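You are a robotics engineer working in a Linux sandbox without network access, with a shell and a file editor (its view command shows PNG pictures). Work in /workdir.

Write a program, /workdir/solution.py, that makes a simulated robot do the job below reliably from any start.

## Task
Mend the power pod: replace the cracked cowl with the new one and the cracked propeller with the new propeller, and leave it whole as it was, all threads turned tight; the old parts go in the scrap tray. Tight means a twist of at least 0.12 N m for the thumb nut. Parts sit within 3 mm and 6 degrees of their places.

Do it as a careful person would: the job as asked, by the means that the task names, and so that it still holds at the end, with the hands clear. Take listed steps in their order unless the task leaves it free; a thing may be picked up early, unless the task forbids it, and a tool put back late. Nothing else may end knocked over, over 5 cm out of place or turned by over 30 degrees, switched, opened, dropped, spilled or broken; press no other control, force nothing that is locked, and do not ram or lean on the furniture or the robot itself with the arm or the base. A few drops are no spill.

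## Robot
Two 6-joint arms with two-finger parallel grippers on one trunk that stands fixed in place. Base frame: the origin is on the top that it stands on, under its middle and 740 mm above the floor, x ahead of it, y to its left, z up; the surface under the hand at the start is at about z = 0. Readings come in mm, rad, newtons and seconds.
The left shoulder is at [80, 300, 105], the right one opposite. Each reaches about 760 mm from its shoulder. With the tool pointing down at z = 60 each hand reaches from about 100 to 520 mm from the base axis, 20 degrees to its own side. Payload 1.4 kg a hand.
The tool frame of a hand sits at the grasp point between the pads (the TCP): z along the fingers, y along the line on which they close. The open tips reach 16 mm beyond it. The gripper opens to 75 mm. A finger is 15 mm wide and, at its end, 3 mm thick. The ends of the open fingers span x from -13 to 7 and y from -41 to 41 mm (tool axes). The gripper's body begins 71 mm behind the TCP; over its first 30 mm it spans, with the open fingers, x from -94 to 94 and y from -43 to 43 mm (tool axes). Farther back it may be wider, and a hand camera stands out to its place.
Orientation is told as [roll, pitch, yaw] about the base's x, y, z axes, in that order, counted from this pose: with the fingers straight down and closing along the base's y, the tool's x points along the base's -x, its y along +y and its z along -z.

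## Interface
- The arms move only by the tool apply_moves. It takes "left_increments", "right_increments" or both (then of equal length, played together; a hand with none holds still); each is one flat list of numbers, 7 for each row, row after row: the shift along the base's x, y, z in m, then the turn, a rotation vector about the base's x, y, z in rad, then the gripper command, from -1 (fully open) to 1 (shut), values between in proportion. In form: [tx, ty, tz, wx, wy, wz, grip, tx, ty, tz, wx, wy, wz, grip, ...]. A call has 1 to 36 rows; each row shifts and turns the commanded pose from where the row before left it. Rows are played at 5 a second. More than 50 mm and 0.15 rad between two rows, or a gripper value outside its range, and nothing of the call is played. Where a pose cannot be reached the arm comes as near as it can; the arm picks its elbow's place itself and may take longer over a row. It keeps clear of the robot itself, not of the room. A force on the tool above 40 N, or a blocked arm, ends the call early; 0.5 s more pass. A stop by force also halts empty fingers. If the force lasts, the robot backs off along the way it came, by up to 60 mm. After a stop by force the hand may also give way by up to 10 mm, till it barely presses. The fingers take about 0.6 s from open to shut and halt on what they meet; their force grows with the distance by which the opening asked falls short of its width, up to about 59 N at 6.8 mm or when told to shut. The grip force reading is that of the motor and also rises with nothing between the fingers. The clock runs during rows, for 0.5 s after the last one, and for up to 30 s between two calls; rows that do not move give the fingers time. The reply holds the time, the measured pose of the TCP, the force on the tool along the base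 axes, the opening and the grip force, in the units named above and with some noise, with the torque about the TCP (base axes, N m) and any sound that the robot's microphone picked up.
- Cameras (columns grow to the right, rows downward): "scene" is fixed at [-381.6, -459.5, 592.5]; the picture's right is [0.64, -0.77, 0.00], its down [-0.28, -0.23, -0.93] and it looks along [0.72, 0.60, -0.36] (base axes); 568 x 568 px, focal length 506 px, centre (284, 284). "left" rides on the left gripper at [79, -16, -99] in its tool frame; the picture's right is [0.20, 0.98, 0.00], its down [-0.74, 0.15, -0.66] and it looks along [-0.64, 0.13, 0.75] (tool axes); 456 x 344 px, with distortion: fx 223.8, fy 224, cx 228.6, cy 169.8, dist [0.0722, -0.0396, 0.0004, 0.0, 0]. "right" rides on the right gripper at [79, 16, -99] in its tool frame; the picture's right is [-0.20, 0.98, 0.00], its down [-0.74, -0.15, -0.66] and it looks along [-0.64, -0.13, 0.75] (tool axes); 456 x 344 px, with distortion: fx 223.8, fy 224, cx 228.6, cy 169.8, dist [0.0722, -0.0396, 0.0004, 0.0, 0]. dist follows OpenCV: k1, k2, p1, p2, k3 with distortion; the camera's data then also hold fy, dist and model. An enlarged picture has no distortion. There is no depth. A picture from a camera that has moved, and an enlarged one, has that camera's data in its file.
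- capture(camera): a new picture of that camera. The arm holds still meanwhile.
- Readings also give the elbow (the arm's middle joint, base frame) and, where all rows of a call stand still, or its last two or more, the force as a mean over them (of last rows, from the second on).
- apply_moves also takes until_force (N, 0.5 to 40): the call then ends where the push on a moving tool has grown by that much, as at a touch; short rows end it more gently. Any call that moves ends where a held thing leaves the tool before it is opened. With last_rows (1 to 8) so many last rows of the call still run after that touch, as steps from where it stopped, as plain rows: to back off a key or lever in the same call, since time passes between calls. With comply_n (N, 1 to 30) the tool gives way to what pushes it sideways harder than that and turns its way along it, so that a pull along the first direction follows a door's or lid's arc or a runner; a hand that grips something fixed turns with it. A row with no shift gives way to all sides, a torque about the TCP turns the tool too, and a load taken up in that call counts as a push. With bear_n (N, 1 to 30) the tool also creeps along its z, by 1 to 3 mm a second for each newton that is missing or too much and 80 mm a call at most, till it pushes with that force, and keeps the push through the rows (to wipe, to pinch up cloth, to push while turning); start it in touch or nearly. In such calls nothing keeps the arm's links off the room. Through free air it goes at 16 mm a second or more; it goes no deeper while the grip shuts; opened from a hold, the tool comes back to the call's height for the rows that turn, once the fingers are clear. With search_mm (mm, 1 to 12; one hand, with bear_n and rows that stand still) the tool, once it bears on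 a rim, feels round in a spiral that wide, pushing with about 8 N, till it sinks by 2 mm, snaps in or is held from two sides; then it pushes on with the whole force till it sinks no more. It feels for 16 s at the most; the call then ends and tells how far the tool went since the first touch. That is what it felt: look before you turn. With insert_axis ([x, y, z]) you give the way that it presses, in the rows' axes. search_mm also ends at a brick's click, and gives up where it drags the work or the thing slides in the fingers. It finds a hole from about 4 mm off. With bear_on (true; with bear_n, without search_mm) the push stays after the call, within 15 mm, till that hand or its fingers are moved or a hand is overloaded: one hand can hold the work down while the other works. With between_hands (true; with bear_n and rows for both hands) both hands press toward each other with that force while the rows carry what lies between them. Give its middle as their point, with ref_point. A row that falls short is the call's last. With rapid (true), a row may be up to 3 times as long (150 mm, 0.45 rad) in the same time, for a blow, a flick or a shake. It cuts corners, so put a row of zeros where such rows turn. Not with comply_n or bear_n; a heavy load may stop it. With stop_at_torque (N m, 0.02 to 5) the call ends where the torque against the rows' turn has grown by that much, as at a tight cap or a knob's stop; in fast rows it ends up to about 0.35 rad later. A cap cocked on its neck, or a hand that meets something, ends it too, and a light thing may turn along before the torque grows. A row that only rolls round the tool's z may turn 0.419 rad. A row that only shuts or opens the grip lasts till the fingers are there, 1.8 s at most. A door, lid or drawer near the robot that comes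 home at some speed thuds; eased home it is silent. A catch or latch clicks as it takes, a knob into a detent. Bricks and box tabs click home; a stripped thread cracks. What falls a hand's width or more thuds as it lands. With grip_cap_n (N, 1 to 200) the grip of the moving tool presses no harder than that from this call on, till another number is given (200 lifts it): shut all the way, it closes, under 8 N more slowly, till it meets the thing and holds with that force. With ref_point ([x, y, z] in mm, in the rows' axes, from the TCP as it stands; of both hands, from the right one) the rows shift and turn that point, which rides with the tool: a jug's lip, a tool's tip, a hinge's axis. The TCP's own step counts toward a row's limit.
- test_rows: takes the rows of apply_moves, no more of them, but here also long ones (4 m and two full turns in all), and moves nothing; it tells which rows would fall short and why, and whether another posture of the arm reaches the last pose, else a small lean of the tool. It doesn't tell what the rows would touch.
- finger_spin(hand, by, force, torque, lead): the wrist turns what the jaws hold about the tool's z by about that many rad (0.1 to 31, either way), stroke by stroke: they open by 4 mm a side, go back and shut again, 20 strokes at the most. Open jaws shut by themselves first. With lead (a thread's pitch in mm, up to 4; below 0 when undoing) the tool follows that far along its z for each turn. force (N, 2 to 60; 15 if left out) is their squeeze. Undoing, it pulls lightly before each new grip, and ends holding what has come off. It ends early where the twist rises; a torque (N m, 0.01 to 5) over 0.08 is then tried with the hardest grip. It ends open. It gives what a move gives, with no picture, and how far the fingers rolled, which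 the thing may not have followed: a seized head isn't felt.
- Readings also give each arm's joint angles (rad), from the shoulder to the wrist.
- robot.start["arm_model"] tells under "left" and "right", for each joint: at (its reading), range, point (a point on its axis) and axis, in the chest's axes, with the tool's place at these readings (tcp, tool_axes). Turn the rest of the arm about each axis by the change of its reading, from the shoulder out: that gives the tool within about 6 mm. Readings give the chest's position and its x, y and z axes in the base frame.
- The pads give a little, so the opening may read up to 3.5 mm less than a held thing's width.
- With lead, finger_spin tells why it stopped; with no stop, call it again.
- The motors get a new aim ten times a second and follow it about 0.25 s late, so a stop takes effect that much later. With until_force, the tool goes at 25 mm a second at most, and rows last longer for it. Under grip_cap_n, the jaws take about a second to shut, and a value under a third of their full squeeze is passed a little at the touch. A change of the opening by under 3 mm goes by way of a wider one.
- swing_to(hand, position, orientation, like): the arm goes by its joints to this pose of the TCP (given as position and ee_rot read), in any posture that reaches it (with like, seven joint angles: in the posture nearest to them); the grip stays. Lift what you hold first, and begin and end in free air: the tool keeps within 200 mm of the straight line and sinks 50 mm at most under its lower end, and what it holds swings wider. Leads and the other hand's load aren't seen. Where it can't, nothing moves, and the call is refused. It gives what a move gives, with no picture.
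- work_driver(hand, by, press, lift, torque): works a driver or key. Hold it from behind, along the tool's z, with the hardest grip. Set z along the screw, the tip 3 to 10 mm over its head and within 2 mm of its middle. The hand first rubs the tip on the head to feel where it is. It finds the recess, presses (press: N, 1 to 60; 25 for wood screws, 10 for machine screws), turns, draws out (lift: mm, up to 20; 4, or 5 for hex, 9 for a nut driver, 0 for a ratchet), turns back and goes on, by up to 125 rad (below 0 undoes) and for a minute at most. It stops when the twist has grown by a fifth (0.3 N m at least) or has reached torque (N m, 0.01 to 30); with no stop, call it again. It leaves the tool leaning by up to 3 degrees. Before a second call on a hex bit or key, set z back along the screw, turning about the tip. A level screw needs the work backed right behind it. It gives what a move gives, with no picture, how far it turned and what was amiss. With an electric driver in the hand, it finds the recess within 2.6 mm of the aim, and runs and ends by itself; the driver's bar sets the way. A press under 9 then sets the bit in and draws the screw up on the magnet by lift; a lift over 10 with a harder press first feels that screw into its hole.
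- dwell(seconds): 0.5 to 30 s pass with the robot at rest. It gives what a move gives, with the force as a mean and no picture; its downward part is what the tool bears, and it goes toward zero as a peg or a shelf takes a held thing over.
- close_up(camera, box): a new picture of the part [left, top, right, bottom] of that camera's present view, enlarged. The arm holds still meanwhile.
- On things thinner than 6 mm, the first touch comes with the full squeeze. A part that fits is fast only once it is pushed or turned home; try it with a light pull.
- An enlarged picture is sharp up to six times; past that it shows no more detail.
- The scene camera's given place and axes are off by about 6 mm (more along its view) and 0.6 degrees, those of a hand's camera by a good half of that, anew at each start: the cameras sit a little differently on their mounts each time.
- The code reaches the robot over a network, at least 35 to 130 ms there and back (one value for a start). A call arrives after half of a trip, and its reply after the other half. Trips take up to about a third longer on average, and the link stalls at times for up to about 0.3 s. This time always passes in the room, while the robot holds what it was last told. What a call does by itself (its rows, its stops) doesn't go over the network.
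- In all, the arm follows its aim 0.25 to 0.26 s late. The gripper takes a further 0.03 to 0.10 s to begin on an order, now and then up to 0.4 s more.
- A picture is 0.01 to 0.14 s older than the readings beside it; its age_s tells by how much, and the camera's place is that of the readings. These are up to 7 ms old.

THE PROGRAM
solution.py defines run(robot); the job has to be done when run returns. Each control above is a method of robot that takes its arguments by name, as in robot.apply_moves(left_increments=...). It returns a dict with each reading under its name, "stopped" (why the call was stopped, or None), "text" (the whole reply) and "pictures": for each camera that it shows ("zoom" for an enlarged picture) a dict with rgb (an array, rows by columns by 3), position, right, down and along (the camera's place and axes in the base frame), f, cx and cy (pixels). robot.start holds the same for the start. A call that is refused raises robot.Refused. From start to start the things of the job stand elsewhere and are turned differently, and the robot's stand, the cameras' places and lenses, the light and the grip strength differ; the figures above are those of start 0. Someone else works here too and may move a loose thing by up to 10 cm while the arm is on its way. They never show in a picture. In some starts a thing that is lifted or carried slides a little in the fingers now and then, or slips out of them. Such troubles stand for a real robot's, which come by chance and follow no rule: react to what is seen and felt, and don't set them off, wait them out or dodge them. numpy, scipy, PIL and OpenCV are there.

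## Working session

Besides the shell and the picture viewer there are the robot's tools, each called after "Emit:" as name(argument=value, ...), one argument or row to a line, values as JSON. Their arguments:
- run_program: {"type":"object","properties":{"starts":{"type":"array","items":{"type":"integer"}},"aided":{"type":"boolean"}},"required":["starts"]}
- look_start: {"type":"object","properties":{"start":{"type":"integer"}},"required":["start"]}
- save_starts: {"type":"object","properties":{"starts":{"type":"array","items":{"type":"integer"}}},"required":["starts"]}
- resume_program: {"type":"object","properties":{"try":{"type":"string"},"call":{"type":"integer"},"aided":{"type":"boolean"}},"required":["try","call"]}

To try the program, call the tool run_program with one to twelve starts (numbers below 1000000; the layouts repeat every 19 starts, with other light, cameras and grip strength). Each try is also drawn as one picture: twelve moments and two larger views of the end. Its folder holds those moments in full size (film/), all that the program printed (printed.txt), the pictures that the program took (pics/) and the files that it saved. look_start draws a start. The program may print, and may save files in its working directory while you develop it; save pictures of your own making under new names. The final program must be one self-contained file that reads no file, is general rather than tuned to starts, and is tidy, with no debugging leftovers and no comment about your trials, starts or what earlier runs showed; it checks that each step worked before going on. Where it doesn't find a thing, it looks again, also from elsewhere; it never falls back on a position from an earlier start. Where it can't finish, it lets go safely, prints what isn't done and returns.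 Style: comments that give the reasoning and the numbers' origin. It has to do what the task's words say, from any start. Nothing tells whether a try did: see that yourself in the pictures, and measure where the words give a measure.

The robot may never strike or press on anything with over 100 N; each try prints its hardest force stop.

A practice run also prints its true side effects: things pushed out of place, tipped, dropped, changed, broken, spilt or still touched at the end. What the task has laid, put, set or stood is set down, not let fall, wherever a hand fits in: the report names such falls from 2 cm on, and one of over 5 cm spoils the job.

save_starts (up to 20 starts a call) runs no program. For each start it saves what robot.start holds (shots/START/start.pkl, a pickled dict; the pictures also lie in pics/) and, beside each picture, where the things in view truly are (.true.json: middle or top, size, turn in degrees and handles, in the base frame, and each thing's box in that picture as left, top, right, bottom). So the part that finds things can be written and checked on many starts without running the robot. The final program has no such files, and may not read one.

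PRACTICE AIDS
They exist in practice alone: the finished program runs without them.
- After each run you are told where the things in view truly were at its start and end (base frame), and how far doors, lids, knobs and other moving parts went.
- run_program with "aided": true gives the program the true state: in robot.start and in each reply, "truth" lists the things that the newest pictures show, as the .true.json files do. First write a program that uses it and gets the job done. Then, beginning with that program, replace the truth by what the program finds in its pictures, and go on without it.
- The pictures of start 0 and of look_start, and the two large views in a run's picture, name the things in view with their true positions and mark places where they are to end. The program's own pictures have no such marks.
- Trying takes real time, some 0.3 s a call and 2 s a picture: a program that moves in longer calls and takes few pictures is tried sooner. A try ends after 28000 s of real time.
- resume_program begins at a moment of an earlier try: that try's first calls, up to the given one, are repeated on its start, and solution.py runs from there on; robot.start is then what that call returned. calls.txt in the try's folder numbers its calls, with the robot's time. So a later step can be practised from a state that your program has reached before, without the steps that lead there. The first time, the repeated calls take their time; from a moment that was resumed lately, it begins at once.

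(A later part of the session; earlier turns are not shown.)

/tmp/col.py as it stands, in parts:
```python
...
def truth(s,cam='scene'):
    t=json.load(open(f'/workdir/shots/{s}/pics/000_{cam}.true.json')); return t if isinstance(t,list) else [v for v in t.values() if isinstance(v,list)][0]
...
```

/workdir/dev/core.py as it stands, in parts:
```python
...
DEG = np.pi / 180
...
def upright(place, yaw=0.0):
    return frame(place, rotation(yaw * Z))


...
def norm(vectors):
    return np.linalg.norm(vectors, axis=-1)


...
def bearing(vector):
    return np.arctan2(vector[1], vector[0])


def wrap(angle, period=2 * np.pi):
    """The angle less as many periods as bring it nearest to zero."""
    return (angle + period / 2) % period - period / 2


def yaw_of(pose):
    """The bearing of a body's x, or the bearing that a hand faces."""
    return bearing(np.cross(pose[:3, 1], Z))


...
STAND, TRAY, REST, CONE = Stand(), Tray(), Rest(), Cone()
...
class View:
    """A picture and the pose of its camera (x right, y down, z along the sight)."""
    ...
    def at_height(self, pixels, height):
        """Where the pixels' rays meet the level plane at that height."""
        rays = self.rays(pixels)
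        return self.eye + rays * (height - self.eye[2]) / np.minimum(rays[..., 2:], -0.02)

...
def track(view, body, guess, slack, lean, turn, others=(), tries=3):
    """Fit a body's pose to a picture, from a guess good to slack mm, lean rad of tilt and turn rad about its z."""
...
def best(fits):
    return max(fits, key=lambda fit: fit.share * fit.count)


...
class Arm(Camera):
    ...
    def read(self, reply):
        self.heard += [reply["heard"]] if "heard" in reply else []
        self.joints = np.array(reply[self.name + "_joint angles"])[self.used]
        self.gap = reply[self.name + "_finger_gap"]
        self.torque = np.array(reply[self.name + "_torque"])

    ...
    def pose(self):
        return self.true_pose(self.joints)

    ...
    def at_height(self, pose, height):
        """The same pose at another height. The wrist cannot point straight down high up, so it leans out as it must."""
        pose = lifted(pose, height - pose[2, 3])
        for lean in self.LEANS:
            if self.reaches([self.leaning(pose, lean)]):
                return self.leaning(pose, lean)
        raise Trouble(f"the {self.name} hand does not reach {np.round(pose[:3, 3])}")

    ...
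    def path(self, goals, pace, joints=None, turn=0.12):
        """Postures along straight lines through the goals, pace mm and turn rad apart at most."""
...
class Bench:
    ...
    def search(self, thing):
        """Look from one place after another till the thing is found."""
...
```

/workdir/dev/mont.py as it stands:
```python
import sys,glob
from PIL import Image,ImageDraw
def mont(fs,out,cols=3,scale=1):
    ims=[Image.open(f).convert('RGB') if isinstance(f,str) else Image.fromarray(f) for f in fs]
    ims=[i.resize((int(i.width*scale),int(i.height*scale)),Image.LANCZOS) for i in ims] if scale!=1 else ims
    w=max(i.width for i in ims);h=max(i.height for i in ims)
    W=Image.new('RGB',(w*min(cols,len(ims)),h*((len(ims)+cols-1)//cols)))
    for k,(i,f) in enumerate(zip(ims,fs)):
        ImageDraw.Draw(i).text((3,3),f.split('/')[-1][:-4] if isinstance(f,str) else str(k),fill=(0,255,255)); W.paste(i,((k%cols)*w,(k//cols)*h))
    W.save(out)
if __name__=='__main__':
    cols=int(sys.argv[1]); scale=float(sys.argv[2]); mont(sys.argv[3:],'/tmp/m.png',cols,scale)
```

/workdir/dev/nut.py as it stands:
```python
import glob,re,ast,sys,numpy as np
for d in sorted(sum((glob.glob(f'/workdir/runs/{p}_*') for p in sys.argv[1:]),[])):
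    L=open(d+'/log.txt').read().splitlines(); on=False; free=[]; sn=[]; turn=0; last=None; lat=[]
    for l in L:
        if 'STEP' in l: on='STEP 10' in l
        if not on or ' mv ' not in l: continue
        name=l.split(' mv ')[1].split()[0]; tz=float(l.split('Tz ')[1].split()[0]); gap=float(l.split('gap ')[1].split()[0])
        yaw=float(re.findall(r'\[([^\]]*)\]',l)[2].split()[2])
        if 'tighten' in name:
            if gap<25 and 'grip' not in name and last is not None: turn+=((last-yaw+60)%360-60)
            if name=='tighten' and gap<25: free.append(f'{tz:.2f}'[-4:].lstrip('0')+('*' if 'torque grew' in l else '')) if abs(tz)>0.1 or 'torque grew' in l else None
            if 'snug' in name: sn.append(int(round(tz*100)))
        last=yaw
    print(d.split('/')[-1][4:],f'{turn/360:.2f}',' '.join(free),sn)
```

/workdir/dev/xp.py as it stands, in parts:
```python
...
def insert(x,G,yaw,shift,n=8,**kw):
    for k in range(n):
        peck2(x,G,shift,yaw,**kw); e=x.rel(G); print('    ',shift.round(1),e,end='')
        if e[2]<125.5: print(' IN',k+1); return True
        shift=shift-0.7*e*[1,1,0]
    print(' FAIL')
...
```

```bash
cd /workdir; cat > /tmp/ends.py <<'E'
import glob,re,ast
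for d in sorted(glob.glob('/workdir/runs/03[0-9]_*')):
    try: L=open(d+'/truth.txt').read().splitlines()
    except: continue
    last={}
    for l in L:
        for n,c,y,t in ast.literal_eval(l[l.index('['):]): last[n]=(c[2],y,t)
    print(d.split('/')[-1],{k:last[k] for k in last if k in('thumb nut','spinner cone','new propeller')})
E
python3 /tmp/ends.py; python3 dev/nut.py 033 034 036 037 038 039
```

```text
031_start0 {'new propeller': (103.0, -90.0, 0), 'spinner cone': (124.0, -89.0, 0), 'thumb nut': (119.0, -138.0, 0)}
031_start11 {'new propeller': (103.0, -89.0, 2), 'spinner cone': (126.0, -90.0, 12), 'thumb nut': (119.0, -154.0, 0)}
031_start2 {'new propeller': (103.0, -89.0, 0), 'spinner cone': (124.0, -91.0, 0), 'thumb nut': (119.0, 145.0, 0)}
031_start3 {'new propeller': (103.0, -90.0, 0), 'spinner cone': (124.0, -90.0, 0), 'thumb nut': (119.0, -150.0, 0)}
032_start1 {'new propeller': (103.0, -90.0, 0), 'spinner cone': (124.0, 89.0, 0), 'thumb nut': (119.0, -170.0, 0)}
032_start15 {'new propeller': (20.0, -63.0, 0), 'spinner cone': (25.0, -117.0, 0), 'thumb nut': (6.0, -110.0, 0)}
032_start16 {'new propeller': (103.0, 89.0, 0), 'spinner cone': (124.0, -90.0, 0), 'thumb nut': (119.0, -157.0, 0)}
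032_start17 {'new propeller': (103.0, 90.0, 0), 'spinner cone': (124.0, -90.0, 0), 'thumb nut': (119.0, -85.0, 0)}
032_start18 {'new propeller': (103.0, -90.0, 0), 'spinner cone': (124.0, -91.0, 0), 'thumb nut': (119.0, -158.0, 0)}
032_start4 {'new propeller': (103.0, -90.0, 0), 'spinner cone': (124.0, -90.0, 0), 'thumb nut': (119.0, -108.0, 0)}
032_start6 {'new propeller': (20.0, -114.0, 0), 'spinner cone': (25.0, -129.0, 0), 'thumb nut': (6.0, 108.0, 0)}
032_start7 {'new propeller': (103.0, -90.0, 0), 'spinner cone': (124.0, -90.0, 0), 'thumb nut': (119.0, -97.0, 0)}
032_start8 {'new propeller': (103.0, -90.0, 0), 'spinner cone': (28.0, -128.0, 9), 'thumb nut': (119.0, -91.0, 0)}
032_start9 {'new propeller': (103.0, -90.0, 0), 'spinner cone': (124.0, -91.0, 0), 'thumb nut': (119.0, -66.0, 0)}
033_start10 {'new propeller': (103.0, -90.0, 0), 'spinner cone': (124.0, -90.0, 0), 'thumb nut': (119.0, 63.0, 0)}
033_start12 {'new propeller': (103.0, -90.0, 0), 'spinner cone': (124.0, -90.0, 0), 'thumb nut': (119.0, -168.0, 0)}
033_start13 {'new propeller': (103.0, -90.0, 0), 'spinner cone': (124.0, -90.0, 0), 'thumb nut': (119.0, -118.0, 0)}
033_start14 {'new propeller': (103.0, -90.0, 0), 'spinner cone': (124.0, -91.0, 0), 'thumb nut': (119.0, 6.0, 0)}
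033_start15 {'new propeller': (103.0, -90.0, 0), 'spinner cone': (124.0, -90.0, 0), 'thumb nut': (119.0, -80.0, 0)}
033_start201 {'new propeller': (103.0, -90.0, 0), 'spinner cone': (124.0, -88.0, 0), 'thumb nut': (119.0, -149.0, 0)}
033_start202 {'new propeller': (103.0, -90.0, 0), 'spinner cone': (124.0, -90.0, 0), 'thumb nut': (119.0, -167.0, 0)}
033_start203 {'new propeller': (103.0, -90.0, 0), 'spinner cone': (124.0, -90.0, 0), 'thumb nut': (119.0, -151.0, 0)}
033_start204 {'new propeller': (103.0, -90.0, 0), 'spinner cone': (124.0, -90.0, 0), 'thumb nut': (119.0, 40.0, 0)}
033_start205 {'new propeller': (103.0, -90.0, 0), 'spinner cone': (124.0, -90.0, 0), 'thumb nut': (119.0, -134.0, 0)}
033_start206 {'new propeller': (103.0, 89.0, 0), 'spinner cone': (124.0, -89.0, 0), 'thumb nut': (119.0, -56.0, 0)}
033_start6 {'new propeller': (20.0, -114.0, 0), 'spinner cone': (25.0, -128.0, 0), 'thumb nut': (6.0, -89.0, 0)}
034_start1003 {'new propeller': (103.0, 90.0, 0), 'spinner cone': (124.0, -90.0, 0), 'thumb nut': (119.0, 10.0, 0)}
034_start1011 {'new propeller': (103.0, -90.0, 0), 'spinner cone': (124.0, -90.0, 0), 'thumb nut': (119.0, -150.0, 0)}
034_start15 {'new propeller': (103.0, 90.0, 0), 'spinner cone': (124.0, -90.0, 0), 'thumb nut': (119.0, -98.0, 0)}
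034_start201 {'new propeller': (103.0, -90.0, 0), 'spinner cone': (124.0, 89.0, 0), 'thumb nut': (119.0, -157.0, 0)}
034_start2022 {'new propeller': (103.0, -91.0, 0), 'spinner cone': (124.0, -90.0, 0), 'thumb nut': (119.0, -149.0, 0)}
034_start3037 {'new propeller': (103.0, 89.0, 0), 'spinner cone': (124.0, -90.0, 0), 'thumb nut': (119.0, -155.0, 0)}
034_start4040 {'new propeller': (103.0, -90.0, 0), 'spinner cone': (124.0, -90.0, 0), 'thumb nut': (119.0, 49.0, 0)}
034_start5058 {'new propeller': (103.0, -90.0, 0), 'spinner cone': (124.0, -90.0, 0), 'thumb nut': (119.0, -144.0, 0)}
034_start6 {'new propeller': (103.0, -90.0, 0), 'spinner cone': (124.0, -90.0, 0), 'thumb nut': (119.0, 50.0, 0)}
034_start60007 {'new propeller': (103.0, 89.0, 0), 'spinner cone': (124.0, -90.0, 0), 'thumb nut': (119.0, -157.0, 0)}
034_start70111 {'new propeller': (103.0, -90.0, 0), 'spinner cone': (124.0, -90.0, 0), 'thumb nut': (119.0, 49.0, 0)}
034_start812345 {'new propeller': (103.0, -90.0, 0), 'spinner cone': (124.0, -90.0, 0), 'thumb nut': (119.0, -154.0, 0)}
036_start1011 {'new propeller': (103.0, -90.0, 0), 'spinner cone': (124.0, 90.0, 0), 'thumb nut': (119.0, -147.0, 0)}
036_start15 {'new propeller': (103.0, 91.0, 0), 'spinner cone': (124.0, -90.0, 0), 'thumb nut': (119.0, -78.0, 0)}
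036_start306 {'new propeller': (103.0, -90.0, 0), 'spinner cone': (124.0, -90.0, 0), 'thumb nut': (119.0, -159.0, 0)}
036_start310 {'new propeller': (103.0, -90.0, 0), 'spinner cone': (124.0, -89.0, 0), 'thumb nut': (119.0, -139.0, 0)}
037_start0 {'new propeller': (20.0, -63.0, 0), 'spinner cone': (25.0, -110.0, 0), 'thumb nut': (6.0, 29.0, 0)}
037_start1 {'new propeller': (20.0, -77.0, 0), 'spinner cone': (25.0, -127.0, 0), 'thumb nut': (6.0, -105.0, 0)}
037_start11 {'new propeller': (103.0, -90.0, 0), 'spinner cone': (124.0, -90.0, 0), 'thumb nut': (119.0, 155.0, 0)}
037_start2 {'new propeller': (103.0, -88.0, 0), 'spinner cone': (124.0, -90.0, 0), 'thumb nut': (119.0, -40.0, 0)}
037_start3 {'new propeller': (5.0, -94.0, 178), 'spinner cone': (25.0, -73.0, 0), 'thumb nut': (6.0, -141.0, 0)}
037_start5 {'new propeller': (103.0, 90.0, 0), 'spinner cone': (25.0, -94.0, 0), 'thumb nut': (6.0, -71.0, 0)}
037_start7 {'new propeller': (20.0, -99.0, 0), 'spinner cone': (25.0, -97.0, 0), 'thumb nut': (6.0, -57.0, 0)}
037_start8 {'new propeller': (103.0, -91.0, 0), 'spinner cone': (25.0, -84.0, 0), 'thumb nut': (10.0, 120.0, 90)}
038_start0 {'new propeller': (5.0, 150.0, 0), 'spinner cone': (25.0, -133.0, 0), 'thumb nut': (6.0, -85.0, 0)}
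038_start1 {'new propeller': (103.0, -91.0, 0), 'spinner cone': (124.0, -90.0, 0), 'thumb nut': (119.0, -159.0, 0)}
038_start11 {'new propeller': (20.0, -82.0, 0), 'spinner cone': (25.0, -57.0, 0), 'thumb nut': (6.0, -89.0, 0)}
038_start15 {'new propeller': (103.0, 90.0, 0), 'spinner cone': (124.0, -90.0, 0), 'thumb nut': (119.0, -96.0, 0)}
038_start17 {'new propeller': (20.0, -106.0, 0), 'spinner cone': (25.0, -25.0, 0), 'thumb nut': (6.0, -138.0, 0)}
038_start4 {'new propeller': (103.0, -90.0, 0), 'spinner cone': (124.0, -90.0, 0), 'thumb nut': (119.0, -147.0, 0)}
038_start5 {'new propeller': (103.0, 90.0, 0), 'spinner cone': (124.0, 90.0, 0), 'thumb nut': (119.0, -159.0, 0)}
038_start9 {'new propeller': (103.0, -90.0, 0), 'spinner cone': (124.0, -90.0, 0), 'thumb nut': (119.0, -54.0, 0)}
039_start0 {'new propeller': (103.0, -90.0, 0), 'spinner cone': (124.0, -90.0, 0), 'thumb nut': (119.0, -130.0, 0)}
039_start11 {'new propeller': (103.0, -90.0, 0), 'spinner cone': (124.0, -89.0, 0), 'thumb nut': (119.0, -157.0, 0)}
039_start16 {'new propeller': (103.0, 90.0, 0), 'spinner cone': (124.0, -91.0, 0), 'thumb nut': (119.0, 39.0, 0)}
039_start17 {'new propeller': (103.0, 90.0, 0), 'spinner cone': (124.0, -90.0, 0), 'thumb nut': (119.0, -94.0, 0)}
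039_start18 {'new propeller': (103.0, -90.0, 0), 'spinner cone': (124.0, -89.0, 0), 'thumb nut': (119.0, -152.0, 0)}
039_start2 {'new propeller': (103.0, -89.0, 0), 'spinner cone': (124.0, -90.0, 0), 'thumb nut': (119.0, -158.0, 0)}
039_start3 {'new propeller': (103.0, -91.0, 0), 'spinner cone': (124.0, -90.0, 0), 'thumb nut': (119.0, -103.0, 0)}
039_start7 {'new propeller': (103.0, -90.0, 0), 'spinner cone': (124.0, -90.0, 0), 'thumb nut': (119.0, -105.0, 0)}
start10 6.01 .14* [23, 20, 18, 24, 19, 38, 55]
start12 5.99 .10* [9, 23, 23, 24, 32, 38, 57]
start13 6.01 .10* [16, 27, 25, 21, 28, 44]
start14 5.99 .17* [10, 23, 24, 23, 31, 50]
start15 5.99 .10* [12, 25, 31, 23, 24, 38, 50]
start201 6.00 .10* [9, 24, 19, 23, 32, 47]
start202 5.99 .11* [11, 25, 28, 29, 25, 33, 58]
start203 6.05 .12* .11* [11, 19, 17, 24, 31, 31, 34, 28, 28, 24, 18, 19, 23, 57]
start204 6.03 .12 .08* [14, 25, 25, 27, 29, 33, 38, 46]
start205 6.19 .11 .12 .10* .02* [10, 13, 26, 31, 35, 31, 35, 24, 21, 7, 26, 22, 27, 51]
start206 6.01 .08* [12, 17, 19, 31, 23, 19, 28, 25, 44]
start6 0.00  []
start1003 5.99 .10* [12, 17, 20, 28, 24, 45]
start1011 5.98 .05* [7, 21, 24, 24, 25, 28, 47]
start15 6.03 .11* .03* [14, 16, 35, 38, 36, 35, 30, 28, 20, 17, 20, 33, 49]
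start201 6.00 .14* [12, 22, 25, 25, 31, 52]
start2022 6.04 .14* .10* [13, 21, 22, 18, 18, 25, 38, 31, 35, 29, 26, 17, 23, 41]
start3037 5.98 .08* [26, 31, 26, 24, 22, 31, 52]
start4040 5.97 .08* [6, 17, 24, 16, 21, 22, 39]
start5058 5.97 .13* [12, 23, 22, 21, 21, 28, 45]
start6 6.00 .11 .12* .07* [8, 16, 18, 20, 14, 20, 19, 35, 29, 22, 23, 22, 28, 40]
start60007 5.98 .03* [16, 19, 12, 39]
start70111 6.01 .16* .10* [11, 11, 31, 10, 25, 15, 21, 14, 18, 20, 17, 26, 29, 42]
start812345 5.97 .14 .08* [21, 22, 27, 25, 22, 31, 56]
start1011 5.96 .06* [11, 23, 25, 21, 17, 29, 53]
start15 5.99 .12 .13 .01* [38, 44, 63]
start306 5.99 .09* [12, 25, 23, 29, 24, 26, 34, 59]
start310 6.01 .11* .01* [11, 16, 23, 21, 21, 33, 40, 40, 39, 35, 32, 31, 22, 26, 41, 66]
start0 0.00  []
start1 0.00  []
start11 0.00  []
start2 5.99 .05* .02* [12, 14, 22, 18, 20, 18, 27, 24, 21, 20, 15, 13, 22, 30, 43, 52]
start3 0.00  []
start5 0.00  []
start7 0.00  []
start8 0.00  []
start0 0.00  []
start1 5.99 .04* [32, 41, 57]
start11 0.00  []
start15 6.03 .11* .01* [8, 17, 19, 19, 9, 18, 21, 18, 16, 17, 18, 25, 16, 26, 44, 60]
start17 0.00  []
start4 6.02 .25* .09* [3, 15, 18, 19, 21, 22, 37, 42, 40, 33, 28, 30, 20, 29, 38, 56]
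start5 6.00 .10* [16, 24, 27, 20, 39, 54]
start9 6.01 .14* .04* [11, 22, 17, 21, 17, 18, 26, 34, 32, 36, 28, 25, 23, 49, 67]
start0 5.99 .13* .04* [6, 16, 15, 15, 18, 16, 17, 36, 18, 32, 29, 24, 24, 36, 43, 62]
start11 6.01 .10* [11, 19, 19, 23, 21, 38, 48, 52]
start16 6.03 .15* [3, 11, 17, 27, 22, 12, 17, 18, 19, 25, 28, 51]
start17 6.02 .13* .01* [9, 16, 16, 16, 21, 17, 17, 18, 22, 16, 21, 29, 21, 20, 38, 59]
start18 6.05 .13* .20* [6, 17, 19, 21, 20, 17, 35, 41, 46, 43, 37, 35, 13, 23, 24, 42, 49, 57]
start2 6.01 .12 .07* [13, 16, 24, 18, 21, 32, 49, 55]
start3 6.01 .16* .08* [14, 24, 26, 25, 25, 34, 47, 50, 49, 50, 46, 42, 18, 23, 30, 55]
start7 6.03 .10* .09* [11, 21, 25, 19, 21, 33, 47, 45, 46, 41, 39, 41, 19, 22, 29, 41, 59]
```

View /workdir/runs/040_start405/film.png

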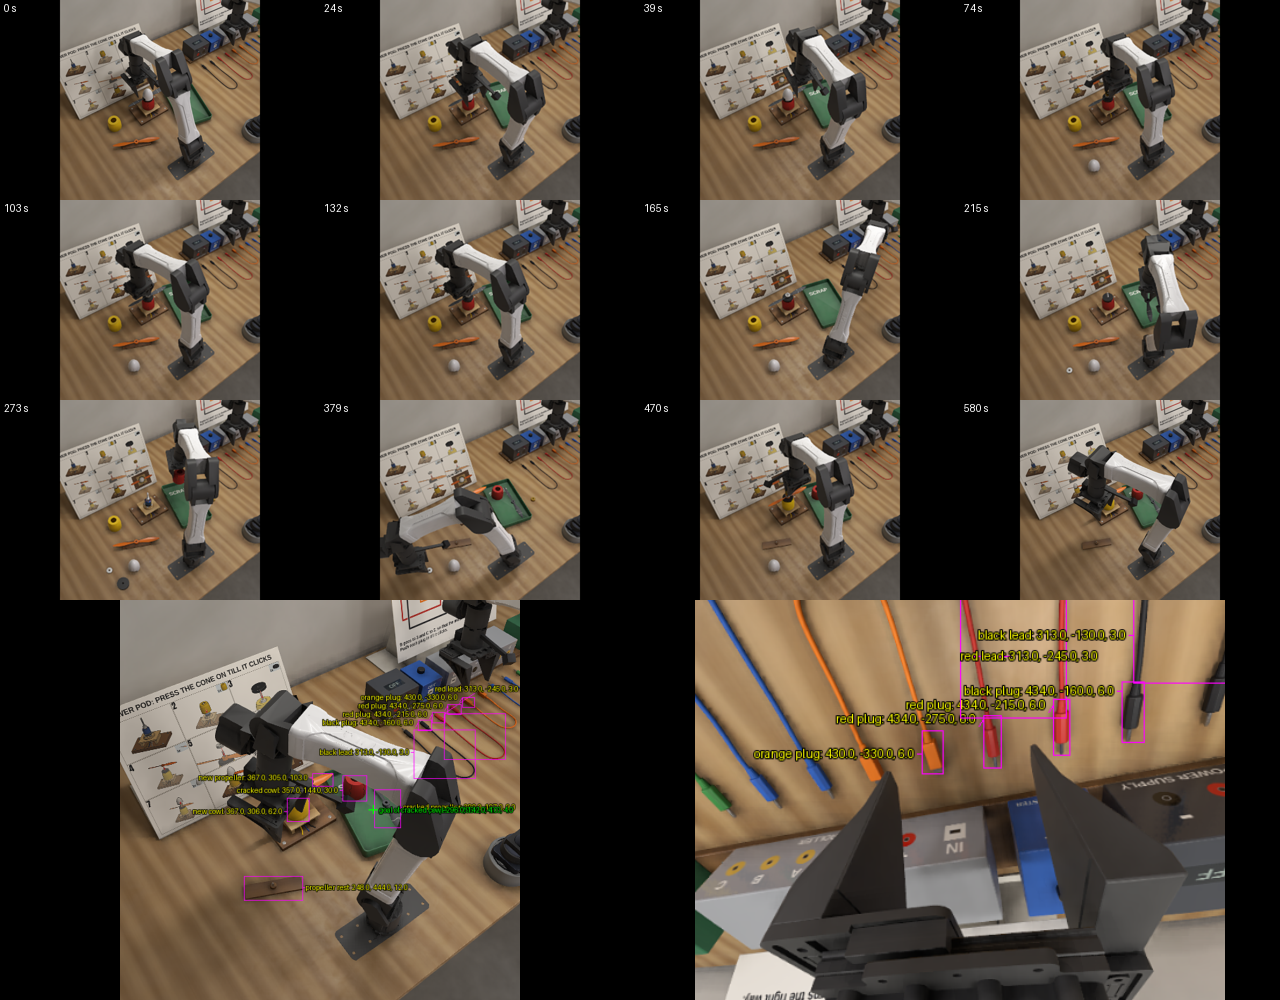

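```bash
cd /workdir; ls runs/040_start405/pics | tail -12; cd runs/040_start405/pics; python3 /workdir/dev/mont.py 2 1.4 $(ls *_zoom.png | tail -4)
```

```text
279_zoom.json
279_zoom.png
288_zoom.json
288_zoom.png
357_zoom.json
357_zoom.png
372_zoom.json
372_zoom.png
379_zoom.json
379_zoom.png
380_zoom.json
380_zoom.png
```

View /tmp/m.png

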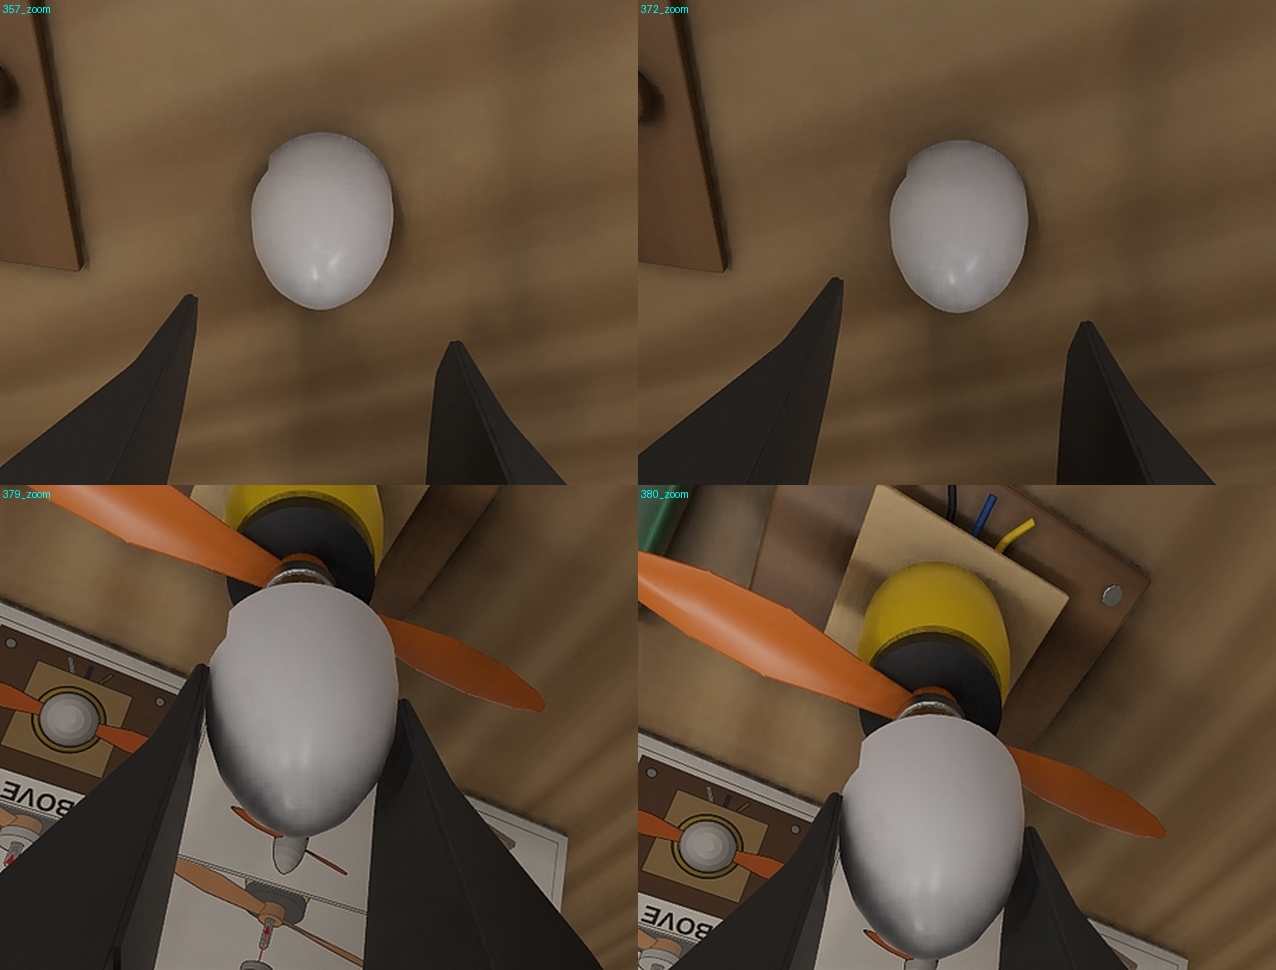

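```bash
cd /workdir; cat dev/movers.py; python3 dev/movers.py 2>&1 | tail -30; grep -h -A1 "ex left cone\|ex right cone" runs/039_start{0,11,2}/log.txt | cut -c1-200 | head -60
```

```text
import sys,glob,ast,re,numpy as np
for f in sorted(glob.glob(f'/workdir/runs/{sys.argv[1]}*/truth.txt')):
    log=open(f.replace('truth.txt','log.txt')).read().splitlines()
    steps=[(int(l[1:].split()[0]),l.split('STEP ')[1].split(' real')[0]) for l in log if 'STEP' in l]
    last={}; ev={}
    for l in open(f):
        n,t,rest=l.split(' ',2); n=int(n)
        st=[s for k,s in steps if k<n]; st=st[-1] if st else 'stock'
        for name,c,yaw,tilt in ast.literal_eval(rest):
            c=np.array(c)
            if name in last:
                c0,n0,st0=last[name]
                if np.linalg.norm((c-c0)[:2])>15 and abs(c[2]-c0[2])<2 and c[2]<40: ev.setdefault(name,[]).append((n0,n,st,c0[:2].tolist(),c[:2].tolist()))
            last[name]=(c,n,st)
    print(f.split('/')[-2],{k:(v[0][0],v[-1][1],v[0][2],v[0][3],v[-1][4]) for k,v in ev.items()} or '')
Traceback (most recent call last):
  File "/workdir/dev/movers.py", line 2, in <module>
    for f in sorted(glob.glob(f'/workdir/runs/{sys.argv[1]}*/truth.txt')):
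                                               ~~~~~~~~^^^
IndexError: list index out of range
[44 62s]   fit 15 ex left cone 0.97/62 [147.6 136.6   2.1] [  0.3   0.3 136.1] d [-2.8  1.3  0.2]
[44 62s]    -> [147.6 136.6   2.1] [  0.    0.  -43.9] TRUE [147.0, 141.0] z[0.0, 50.0] yaw -133.0 tilt 0
--
[454 730s]   fit 59 ex left cone 0.03/3 [251.4 148.2  18.6] [-0.   0.1 16.1] d [16.7  5.4 16.5]
[454 730s]    -> None TRUE [147.0, 141.0] z[0.0, 50.0] yaw -133.0 tilt 0
--
[457 734s]   fit 60 ex left cone 0.88/15 [148.  138.8  -3.7] [  0.   -0.1 -26.8] d [-12.3   9.6  -3.7]
[457 734s]    -> None TRUE [147.0, 141.0] z[0.0, 50.0] yaw -133.0 tilt 0
[458 734s]   fit 61 ex left cone 0.36/32 [385.5 163.1  -3.1] [   0.    -0.  -137.6] d [-1.9 12.5 -3.1]
[458 734s]    -> None TRUE [147.0, 141.0] z[0.0, 50.0] yaw -133.0 tilt 0
[459 734s]   fit 62 ex left cone 0.30/18 [493.1  72.7  -7.7] [-0.  -0.1 95.6] d [-16.2 -27.4  -7.7]
[459 734s]    -> None TRUE [147.0, 141.0] z[0.0, 50.0] yaw -133.0 tilt 0
[460 734s]   fit 63 ex left cone 0.40/19 [519.4 354.5  23.9] [  0.   -0.  105.8] d [ 20.3 -22.3  23.9]
[460 734s]    -> None TRUE [147.0, 141.0] z[0.0, 50.0] yaw -133.0 tilt 0
[461 734s]   fit 64 ex left cone 0.36/29 [ 515.7 -111.1   24. ] [  0.1  -0.1 146.3] d [16.1 -5.7 24. ]
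[461 734s]    -> None TRUE [147.0, 141.0] z[0.0, 50.0] yaw -133.0 tilt 0
[462 734s]   fit 65 ex left cone 0.27/26 [ 461.2 -141.2  -13.8] [   0.1   -0.1 -171.1] d [-38.5   6.4 -13.8]
[462 734s]    -> None TRUE [147.0, 141.0] z[0.0, 50.0] yaw -133.0 tilt 0
--
[465 748s]   fit 66 ex left cone 0.95/62 [147.5 142.1   0.8] [ -0.    0.2 136.4] d [4.6 1.2 0.8]
[465 748s]    -> [147.7 142.1   0. ] [  0.    0.  136.4] TRUE [147.0, 141.0] z[0.0, 50.0] yaw -133.0 tilt 0
--
[515 756s]   fit 67 ex left cone 0.90/66 [148.3 136.6   2.7] [  0.2   0.2 136.8] d [ 0.6 -5.5  2.7]
[515 756s]    -> [148.3 136.6   2.7] [  0.    0.  136.8] TRUE [147.0, 141.0] z[0.0, 50.0] yaw -133.0 tilt 0
--
[42 62s]   fit 17 ex left cone 1.00/71 [346.6 306.4  -1. ] [ 0.3 -0.4 44.3] d [-0.5  1.8  0. ]
[42 62s]    -> [346.6 306.4  -1. ] [ 0.   0.  44.3] TRUE [344.0, 305.0] z[0.0, 50.0] yaw -46.0 tilt 0
--
[478 655s]   fit 70 ex left cone 0.05/4 [291.5 266.    0.1] [  0.    0.  149.3] d [0.1 6.7 1.1]
[478 655s]    -> None TRUE [344.0, 305.0] z[0.0, 50.0] yaw -46.0 tilt 0
--
[481 659s]   fit 71 ex left cone 0.96/77 [344.2 307.7  -0. ] [  -0.3    0.3 -135.8] d [ 8.5  1.9 -0. ]
[481 659s]    -> [344.2 307.7   0. ] [ 0.   0.  44.2] TRUE [344.0, 305.0] z[0.0, 50.0] yaw -46.0 tilt 0
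--
[483 664s]   fit 72 ex left cone 0.99/71 [346.5 307.1  -0.7] [ 0.4 -0.4 44.1] d [ 2.3 -0.6 -0.7]
[483 664s]    -> [346.5 307.1  -0.7] [ 0.   0.  44.1] TRUE [344.0, 305.0] z[0.0, 50.0] yaw -46.0 tilt 0
--
[47 70s]   fit 14 ex left cone 0.96/64 [178.  506.8   0.2] [  0.2  -0.3 111.2] d [-5.6 -4.1  0.5]
[47 70s]    -> [178.  506.8   0.2] [  0.    0.  111.2] TRUE [182.0, 508.0] z[0.0, 50.0] yaw 20.0 tilt 0
--
[335 590s]   fit 57 ex left cone 0.07/4 [214.4 459.9  -4.6] [   0.     0.  -121.3] d [-20.3   2.7  -4.9]
[335 590s]    -> None TRUE [182.0, 508.0] z[0.0, 50.0] yaw 20.0 tilt 0
--
[338 594s]   fit 58 ex left cone 0.97/77 [178.3 504.4   2. ] [  0.2  -0.2 110.6] d [2.4 5.8 2. ]
[338 594s]    -> [178.8 505.7   0. ] [  0.    0.  -69.4] TRUE [182.0, 508.0] z[0.0, 50.0] yaw 20.0 tilt 0
--
[341 598s]   fit 59 ex left cone 0.98/69 [178.4 506.    1.7] [ -0.3   0.4 -69.2] d [-0.5  0.3  1.7]
[341 598s]    -> [178.4 506.    1.7] [  0.    0.  -69.2] TRUE [182.0, 508.0] z[0.0, 50.0] yaw 20.0 tilt 0
```

```bash
cd /workdir; cat > /tmp/cy.py <<'E'
import sys,json,glob; sys.path.insert(0,'/workdir/dev')
import numpy as np, core
from core import *
from PIL import Image
from dbg import overlay
def load(p):
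    d=json.load(open(p+'.json')); d['rgb']=np.array(Image.open(p+'.png').convert('RGB')); return View(d)
for f in sorted(glob.glob('/workdir/runs/040_start405/pics/*_zoom.json'))[:12]: print(f[-13:],end=' ')
print()
ims=[]
for n in sys.argv[1:]:
    v=load(f'/workdir/runs/040_start405/pics/{n}_zoom')
    g=v.rgb.min(-1)>110; ys,xs=np.nonzero(g); P=v.at_height(np.array([xs.mean(),ys.mean()]),25); P[2]=0
    az=bearing(P-v.eye)
    f0=best(track(v,CONE,upright(P,az+t),20,5*DEG,6*DEG) for t in np.arange(0,np.pi,.3))
    print(n,'P',f0.pose[:3,3].round(1),'sight az',np.degrees(az).round(1),'tilt',np.degrees(np.arccos(f0.pose[2,2])).round(1))
    base=f0.pose@upright((0,0,0),az-yaw_of(f0.pose))
    for t in np.arange(-90,90,7.5):
        f=track(v,CONE,base@upright((0,0,0),t*DEG),18,.7*DEG,6*DEG,tries=1)
        print(f'  {t:6.1f} -> {np.degrees(wrap(yaw_of(f.pose)-az,np.pi)):6.1f} share {f.share:.2f} count {f.count:.0f} score {f.share*f.count:.1f} info {f.information[5,5]*DEG**2:.2f}')
E
python3 /tmp/cy.py 357 372
```

```text
002_zoom.json 005_zoom.json 006_zoom.json 008_zoom.json 010_zoom.json 013_zoom.json 015_zoom.json 018_zoom.json 019_zoom.json 021_zoom.json 023_zoom.json 025_zoom.json 
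357 P [162.5 510.7   8.5] sight az 76.1 tilt 2.4
   -90.0 ->   90.0 share 0.63 count 53 score 33.2 info 0.02
   -82.5 ->  -82.5 share 0.64 count 53 score 33.6 info 0.02
   -75.0 ->  -68.2 share 0.73 count 60 score 43.9 info 0.37
   -67.5 ->  -67.3 share 0.72 count 59 score 42.7 info 0.54
   -60.0 ->  -42.3 share 0.90 count 62 score 56.2 info 1.64
   -52.5 ->  -38.1 share 0.87 count 58 score 50.5 info 1.04
   -45.0 ->  -34.3 share 0.85 count 55 score 46.5 info 0.32
   -37.5 ->  -26.5 share 0.98 count 63 score 62.0 info 1.66
   -30.0 ->  -14.7 share 0.98 count 58 score 57.0 info 2.31
   -22.5 ->  -14.4 share 0.98 count 58 score 57.0 info 2.39
   -15.0 ->  -14.2 share 0.98 count 58 score 57.0 info 2.40
    -7.5 ->  -14.1 share 1.00 count 59 score 59.0 info 2.35
     0.0 ->  -13.9 share 1.00 count 59 score 59.0 info 2.22
     7.5 ->    5.3 share 0.84 count 49 score 41.4 info 0.32
    15.0 ->   10.8 share 0.88 count 52 score 45.8 info 1.28
    22.5 ->   11.2 share 0.88 count 52 score 45.8 info 1.22
    30.0 ->   21.7 share 0.82 count 52 score 42.8 info 1.38
    37.5 ->   34.4 share 0.71 count 46 score 32.6 info 0.03
    45.0 ->   34.4 share 0.76 count 51 score 38.8 info 1.22
    52.5 ->   38.4 share 0.77 count 52 score 39.9 info 0.94
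    60.0 ->   43.3 share 0.70 count 50 score 34.8 info 0.44
    67.5 ->   67.5 share 0.63 count 52 score 32.5 info 0.02
    75.0 ->   75.0 share 0.63 count 53 score 33.3 info 0.02
    82.5 ->   82.5 share 0.64 count 53 score 34.0 info 0.02
372 P [162.4 510.3   8.7] sight az 76.3 tilt 2.9
   -90.0 ->   89.9 share 0.63 count 53 score 33.4 info 0.03
   -82.5 ->  -82.5 share 0.65 count 55 score 36.2 info 0.03
   -75.0 ->  -69.3 share 0.73 count 62 score 44.7 info 0.20
   -67.5 ->  -53.3 share 0.79 count 59 score 46.4 info 0.29
   -60.0 ->  -52.0 share 0.86 count 64 score 54.9 info 1.30
   -52.5 ->  -40.3 share 0.88 count 60 score 52.7 info 0.49
   -45.0 ->  -34.7 share 0.93 count 62 score 57.7 info 0.61
   -37.5 ->  -26.7 share 0.95 count 63 score 60.1 info 1.14
   -30.0 ->  -14.8 share 0.98 count 60 score 59.0 info 2.11
   -22.5 ->  -14.6 share 0.98 count 60 score 59.0 info 2.20
   -15.0 ->  -14.4 share 1.00 count 61 score 61.0 info 2.21
    -7.5 ->  -14.2 share 1.00 count 61 score 61.0 info 2.15
     0.0 ->  -14.0 share 1.00 count 61 score 61.0 info 2.02
     7.5 ->    7.4 share 0.81 count 47 score 38.1 info 0.03
    15.0 ->    7.3 share 0.92 count 55 score 50.4 info 0.96
    22.5 ->   12.9 share 0.87 count 53 score 46.0 info 1.17
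    30.0 ->   20.7 share 0.83 count 54 score 44.4 info 0.66
    37.5 ->   31.2 share 0.81 count 54 score 43.7 info 1.44
    45.0 ->   31.7 share 0.81 count 54 score 43.7 info 1.15
    52.5 ->   39.8 share 0.77 count 54 score 41.7 info 0.52
    60.0 ->   51.7 share 0.72 count 55 score 39.8 info 0.57
    67.5 ->   67.4 share 0.62 count 53 score 32.8 info 0.03
    75.0 ->   74.9 share 0.62 count 53 score 32.6 info 0.03
    82.5 ->   82.4 share 0.64 count 54 score 34.4 info 0.03
```

```bash
cd /workdir; cat > /tmp/cy2.py <<'E'
import sys,re,glob,pickle; sys.path.insert(0,'/workdir/dev')
import numpy as np, core
from core import *
from multiprocessing import Pool
jobs=[]
for d in sorted(glob.glob('/workdir/runs/03[3-9]_*')):
    try: L=open(d+'/log.txt').read().splitlines()
    except: continue
    for a,b in zip(L,L[1:]):
        m=re.search(r'fit (\d+) ex (left|right) cone',a); t=re.search(r'yaw (\S+) tilt (\S+)',b)
        if m and t and 'None' not in b and t[2]=='0' and 'z[0.0' in b: jobs.append((d,int(m[1]),float(t[1])+90))
def one(j):
    d,n,yaw=j
    tag,v,b,guess,f,a,k=pickle.load(open(f'{d}/fits/{n:03d}.pkl','rb')); v.rgb=v.rgb.astype(np.float32)
    P=f.pose[:3,3]; s=P-v.eye; az=bearing(s)
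    fs=[track(v,CONE,upright(P,t),18,.7*DEG,6*DEG,tries=1) for t in np.arange(24)*np.pi/24+0.03]
    return d[-14:],n,np.degrees(wrap(yaw*DEG-az,np.pi)),np.degrees(np.arctan2(norm(s[:2]),-s[2])),norm(s),[(np.degrees(wrap(yaw_of(f.pose)-yaw*DEG,np.pi)),f.share,f.count) for f in fs]
if __name__=='__main__':
    cv2.setNumThreads(1)
    R=Pool(8).map(one,jobs); pickle.dump(R,open('/tmp/cy2.pkl','wb')); print(len(R))
E
nproc; time OMP_NUM_THREADS=1 python3 /tmp/cy2.py; cat > /tmp/cy3.py <<'E'
import pickle,numpy as np
R=pickle.load(open('/tmp/cy2.pkl','rb'))
for name,sc in (('share*count',lambda s,c:s*c),('share',lambda s,c:100*s),('hits-3miss',lambda s,c:c-3*(c/max(s,.01)-c))):
    print(name)
    for lo,hi in((0,5),(5,10),(10,15),(15,20),(20,30),(30,45),(45,60),(60,90)):
        ms=[];es=[]
        for d,n,rel,el,dist,fs in R:
            if lo<=abs(rel)<hi:
                g=[sc(s,c) for e,s,c in fs if abs(e)<4] or [0]; b=[sc(s,c) for e,s,c in fs if abs(e)>=5]
                ms.append(max(g)-max(b)); es.append(max(fs,key=lambda f:sc(*f[1:]))[0])
        if ms: print('  ',lo,hi,len(ms),'margin',np.round(np.percentile(ms,[0,10,50]),1),'err',np.round(np.percentile(np.abs(es),[50,90,100]),1))
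print([(round(r[2]),round(r[3]),round(r[4])) for r in R if abs(r[2])>30])
E
python3 /tmp/cy3.py
```

```text
2
117
share*count
   5 10 5 margin [5.9 6.2 8.7] err [1.3 2.  2.1]
   10 15 34 margin [-3.8  3.6  7.7] err [ 0.9  1.8 28.2]
   20 30 12 margin [-3.7 -0.   3.4] err [ 0.3 12.3 13.7]
   30 45 40 margin [-3.8  2.7  9.3] err [ 0.5  1.3 22.1]
   45 60 5 margin [14.8 16.7 19.9] err [0.6 0.9 0.9]
   60 90 21 margin [ 0.   8.1 25.6] err [ 0.7  1.2 11.3]
share
   5 10 5 margin [ 4.7  7.6 12.7] err [1.3 2.  2.1]
   10 15 34 margin [ 0.5  7.4 12.3] err [0.7 1.7 2.3]
   20 30 12 margin [0.6 3.2 7.1] err [0.2 0.4 0.6]
   30 45 40 margin [ 2.5  6.9 11.1] err [0.5 1.1 1.5]
   45 60 5 margin [10.1 11.3 13.5] err [0.6 0.9 0.9]
   60 90 21 margin [-2.7  3.3 14.8] err [ 0.7  1.2 71.3]
hits-3miss
   5 10 5 margin [13. 19. 29.] err [1.3 2.  2.1]
   10 15 34 margin [-2.4 15.2 28.6] err [ 0.7  1.7 12.1]
   20 30 12 margin [-2.3  5.5 15. ] err [ 0.3  0.6 13.5]
   30 45 40 margin [ 0.9 15.4 29.4] err [0.5 1.1 1.5]
   45 60 5 margin [28.  32.8 42. ] err [0.6 0.9 0.9]
   60 90 21 margin [ 0. 15. 51.] err [ 0.7  1.2 11.3]
[(64, 26, 188), (67, 26, 196), (-90, 27, 191), (51, 28, 199), (34, 33, 188), (33, 29, 195), (32, 28, 190), (-88, 26, 199), (33, 29, 191), (36, 31, 186), (36, 30, 189), (-55, 26, 188), (63, 26, 185), (66, 24, 195), (32, 30, 189), (31, 27, 189), (89, 25, 194), (34, 30, 183), (33, 29, 195), (64, 26, 190), (34, 31, 186), (36, 29, 191), (-87, 25, 197), (35, 33, 188), (34, 32, 193), (36, 31, 188), (65, 44, 373), (33, 31, 188), (33, 30, 193), (88, 25, 192), (-51, 25, 193), (-87, 25, 189), (-87, 25, 194), (33, 33, 187), (32, 31, 192), (-73, 25, 187), (-72, 23, 195), (88, 24, 194), (33, 31, 188), (34, 30, 194), (88, 26, 190), (-72, 27, 201), (33, 28, 189), (33, 31, 188), (34, 34, 190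), (33, 31, 194), (-69, 25, 185), (-67, 24, 195), (-51, 16, 291), (33, 31, 188), (40, 40, 353), (34, 31, 194), (33, 30, 193), (73, 19, 291), (33, 31, 194), (33, 30, 197), (42, 27, 310), (33, 31, 188), (33, 30, 185), (39, 43, 372), (35, 31, 193), (37, 24, 184), (43, 32, 329), (40, 26, 194), (-54, 39, 356), (-31, 31, 194)]
real	1m3.875s
user	1m53.873s
sys	0m11.468s
```

```bash
cd /workdir; cat > /tmp/cy4.py <<'E'
import pickle,numpy as np,glob,sys
R=pickle.load(open('/tmp/cy2.pkl','rb'))
sc=lambda s,c:c-3*(c/max(s,.01)-c)
out=[]
for d,n,rel,el,dist,fs in R:
    g=max([f for f in fs if abs(f[0])<4] or [(0,0,0)],key=lambda f:sc(*f[1:])); b=max([f for f in fs if abs(f[0])>=5],key=lambda f:sc(*f[1:]))
    out.append((sc(*g[1:])-sc(*b[1:]),d,n,round(rel),round(el),round(dist),np.round(g,2),np.round(b,2)))
out.sort(key=lambda o:o[0])
for o in out[:12]: print(*o)
print(' '.join(glob.glob('/workdir/runs/*'+o[1].split('/')[-1]+f'/fits/{o[2]:03d}.jpg')[0] for o in out[:9]),file=open('/tmp/files','w'))
E
python3 /tmp/cy4.py; python3 dev/mont.py 3 1 $(cat /tmp/files)
```

```text
-2.3964206511546706 uns/039_start3 15 -14 26 192 [-1.17  0.93 56.  ] [-12.08   0.93  60.35]
-2.281350544744214 s/033_start205 65 30 27 193 [ 0.11  0.96 65.  ] [13.55  0.95 69.32]
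0.0 ns/039_start16 69 73 19 291 [-3.78  0.97 36.  ] [-11.28   0.97  36.  ]
0.8793471959766066 ns/033_start15 86 32 28 190 [ 0.75  0.96 65.  ] [14.87  0.93 70.78]
5.340313714872536 s/033_start205 64 29 27 196 [ 0.28  0.96 65.  ] [13.75  0.92 67.41]
6.033084608719008 ns/033_start10 16 -13 24 184 [ 0.51  0.87 50.64] [-12.54   0.84  53.63]
6.563312036422474 ns/038_start17 14 27 31 181 [-0.2   0.96 67.  ] [12.45  0.92 68.36]
8.665883965107241 ns/033_start15 88 33 29 191 [ 1.07  0.96 65.  ] [11.21  0.91 68.08]
10.002742369678117 s/033_start205 67 30 27 192 [6.0e-02 9.6e-01 6.5e+01] [12.5   0.91 66.25]
10.39597540370363 ns/037_start11 123 34 30 194 [ 0.24  0.99 69.  ] [10.08  0.93 70.9 ]
10.441779194055528 s/033_start205 63 31 27 189 [2.0e-02 9.4e-01 6.4e+01] [22.07  0.88 68.14]
11.410490899978129 034_start60007 14 29 27 184 [-0.16  0.94 64.  ] [13.57  0.89 64.9 ]
```

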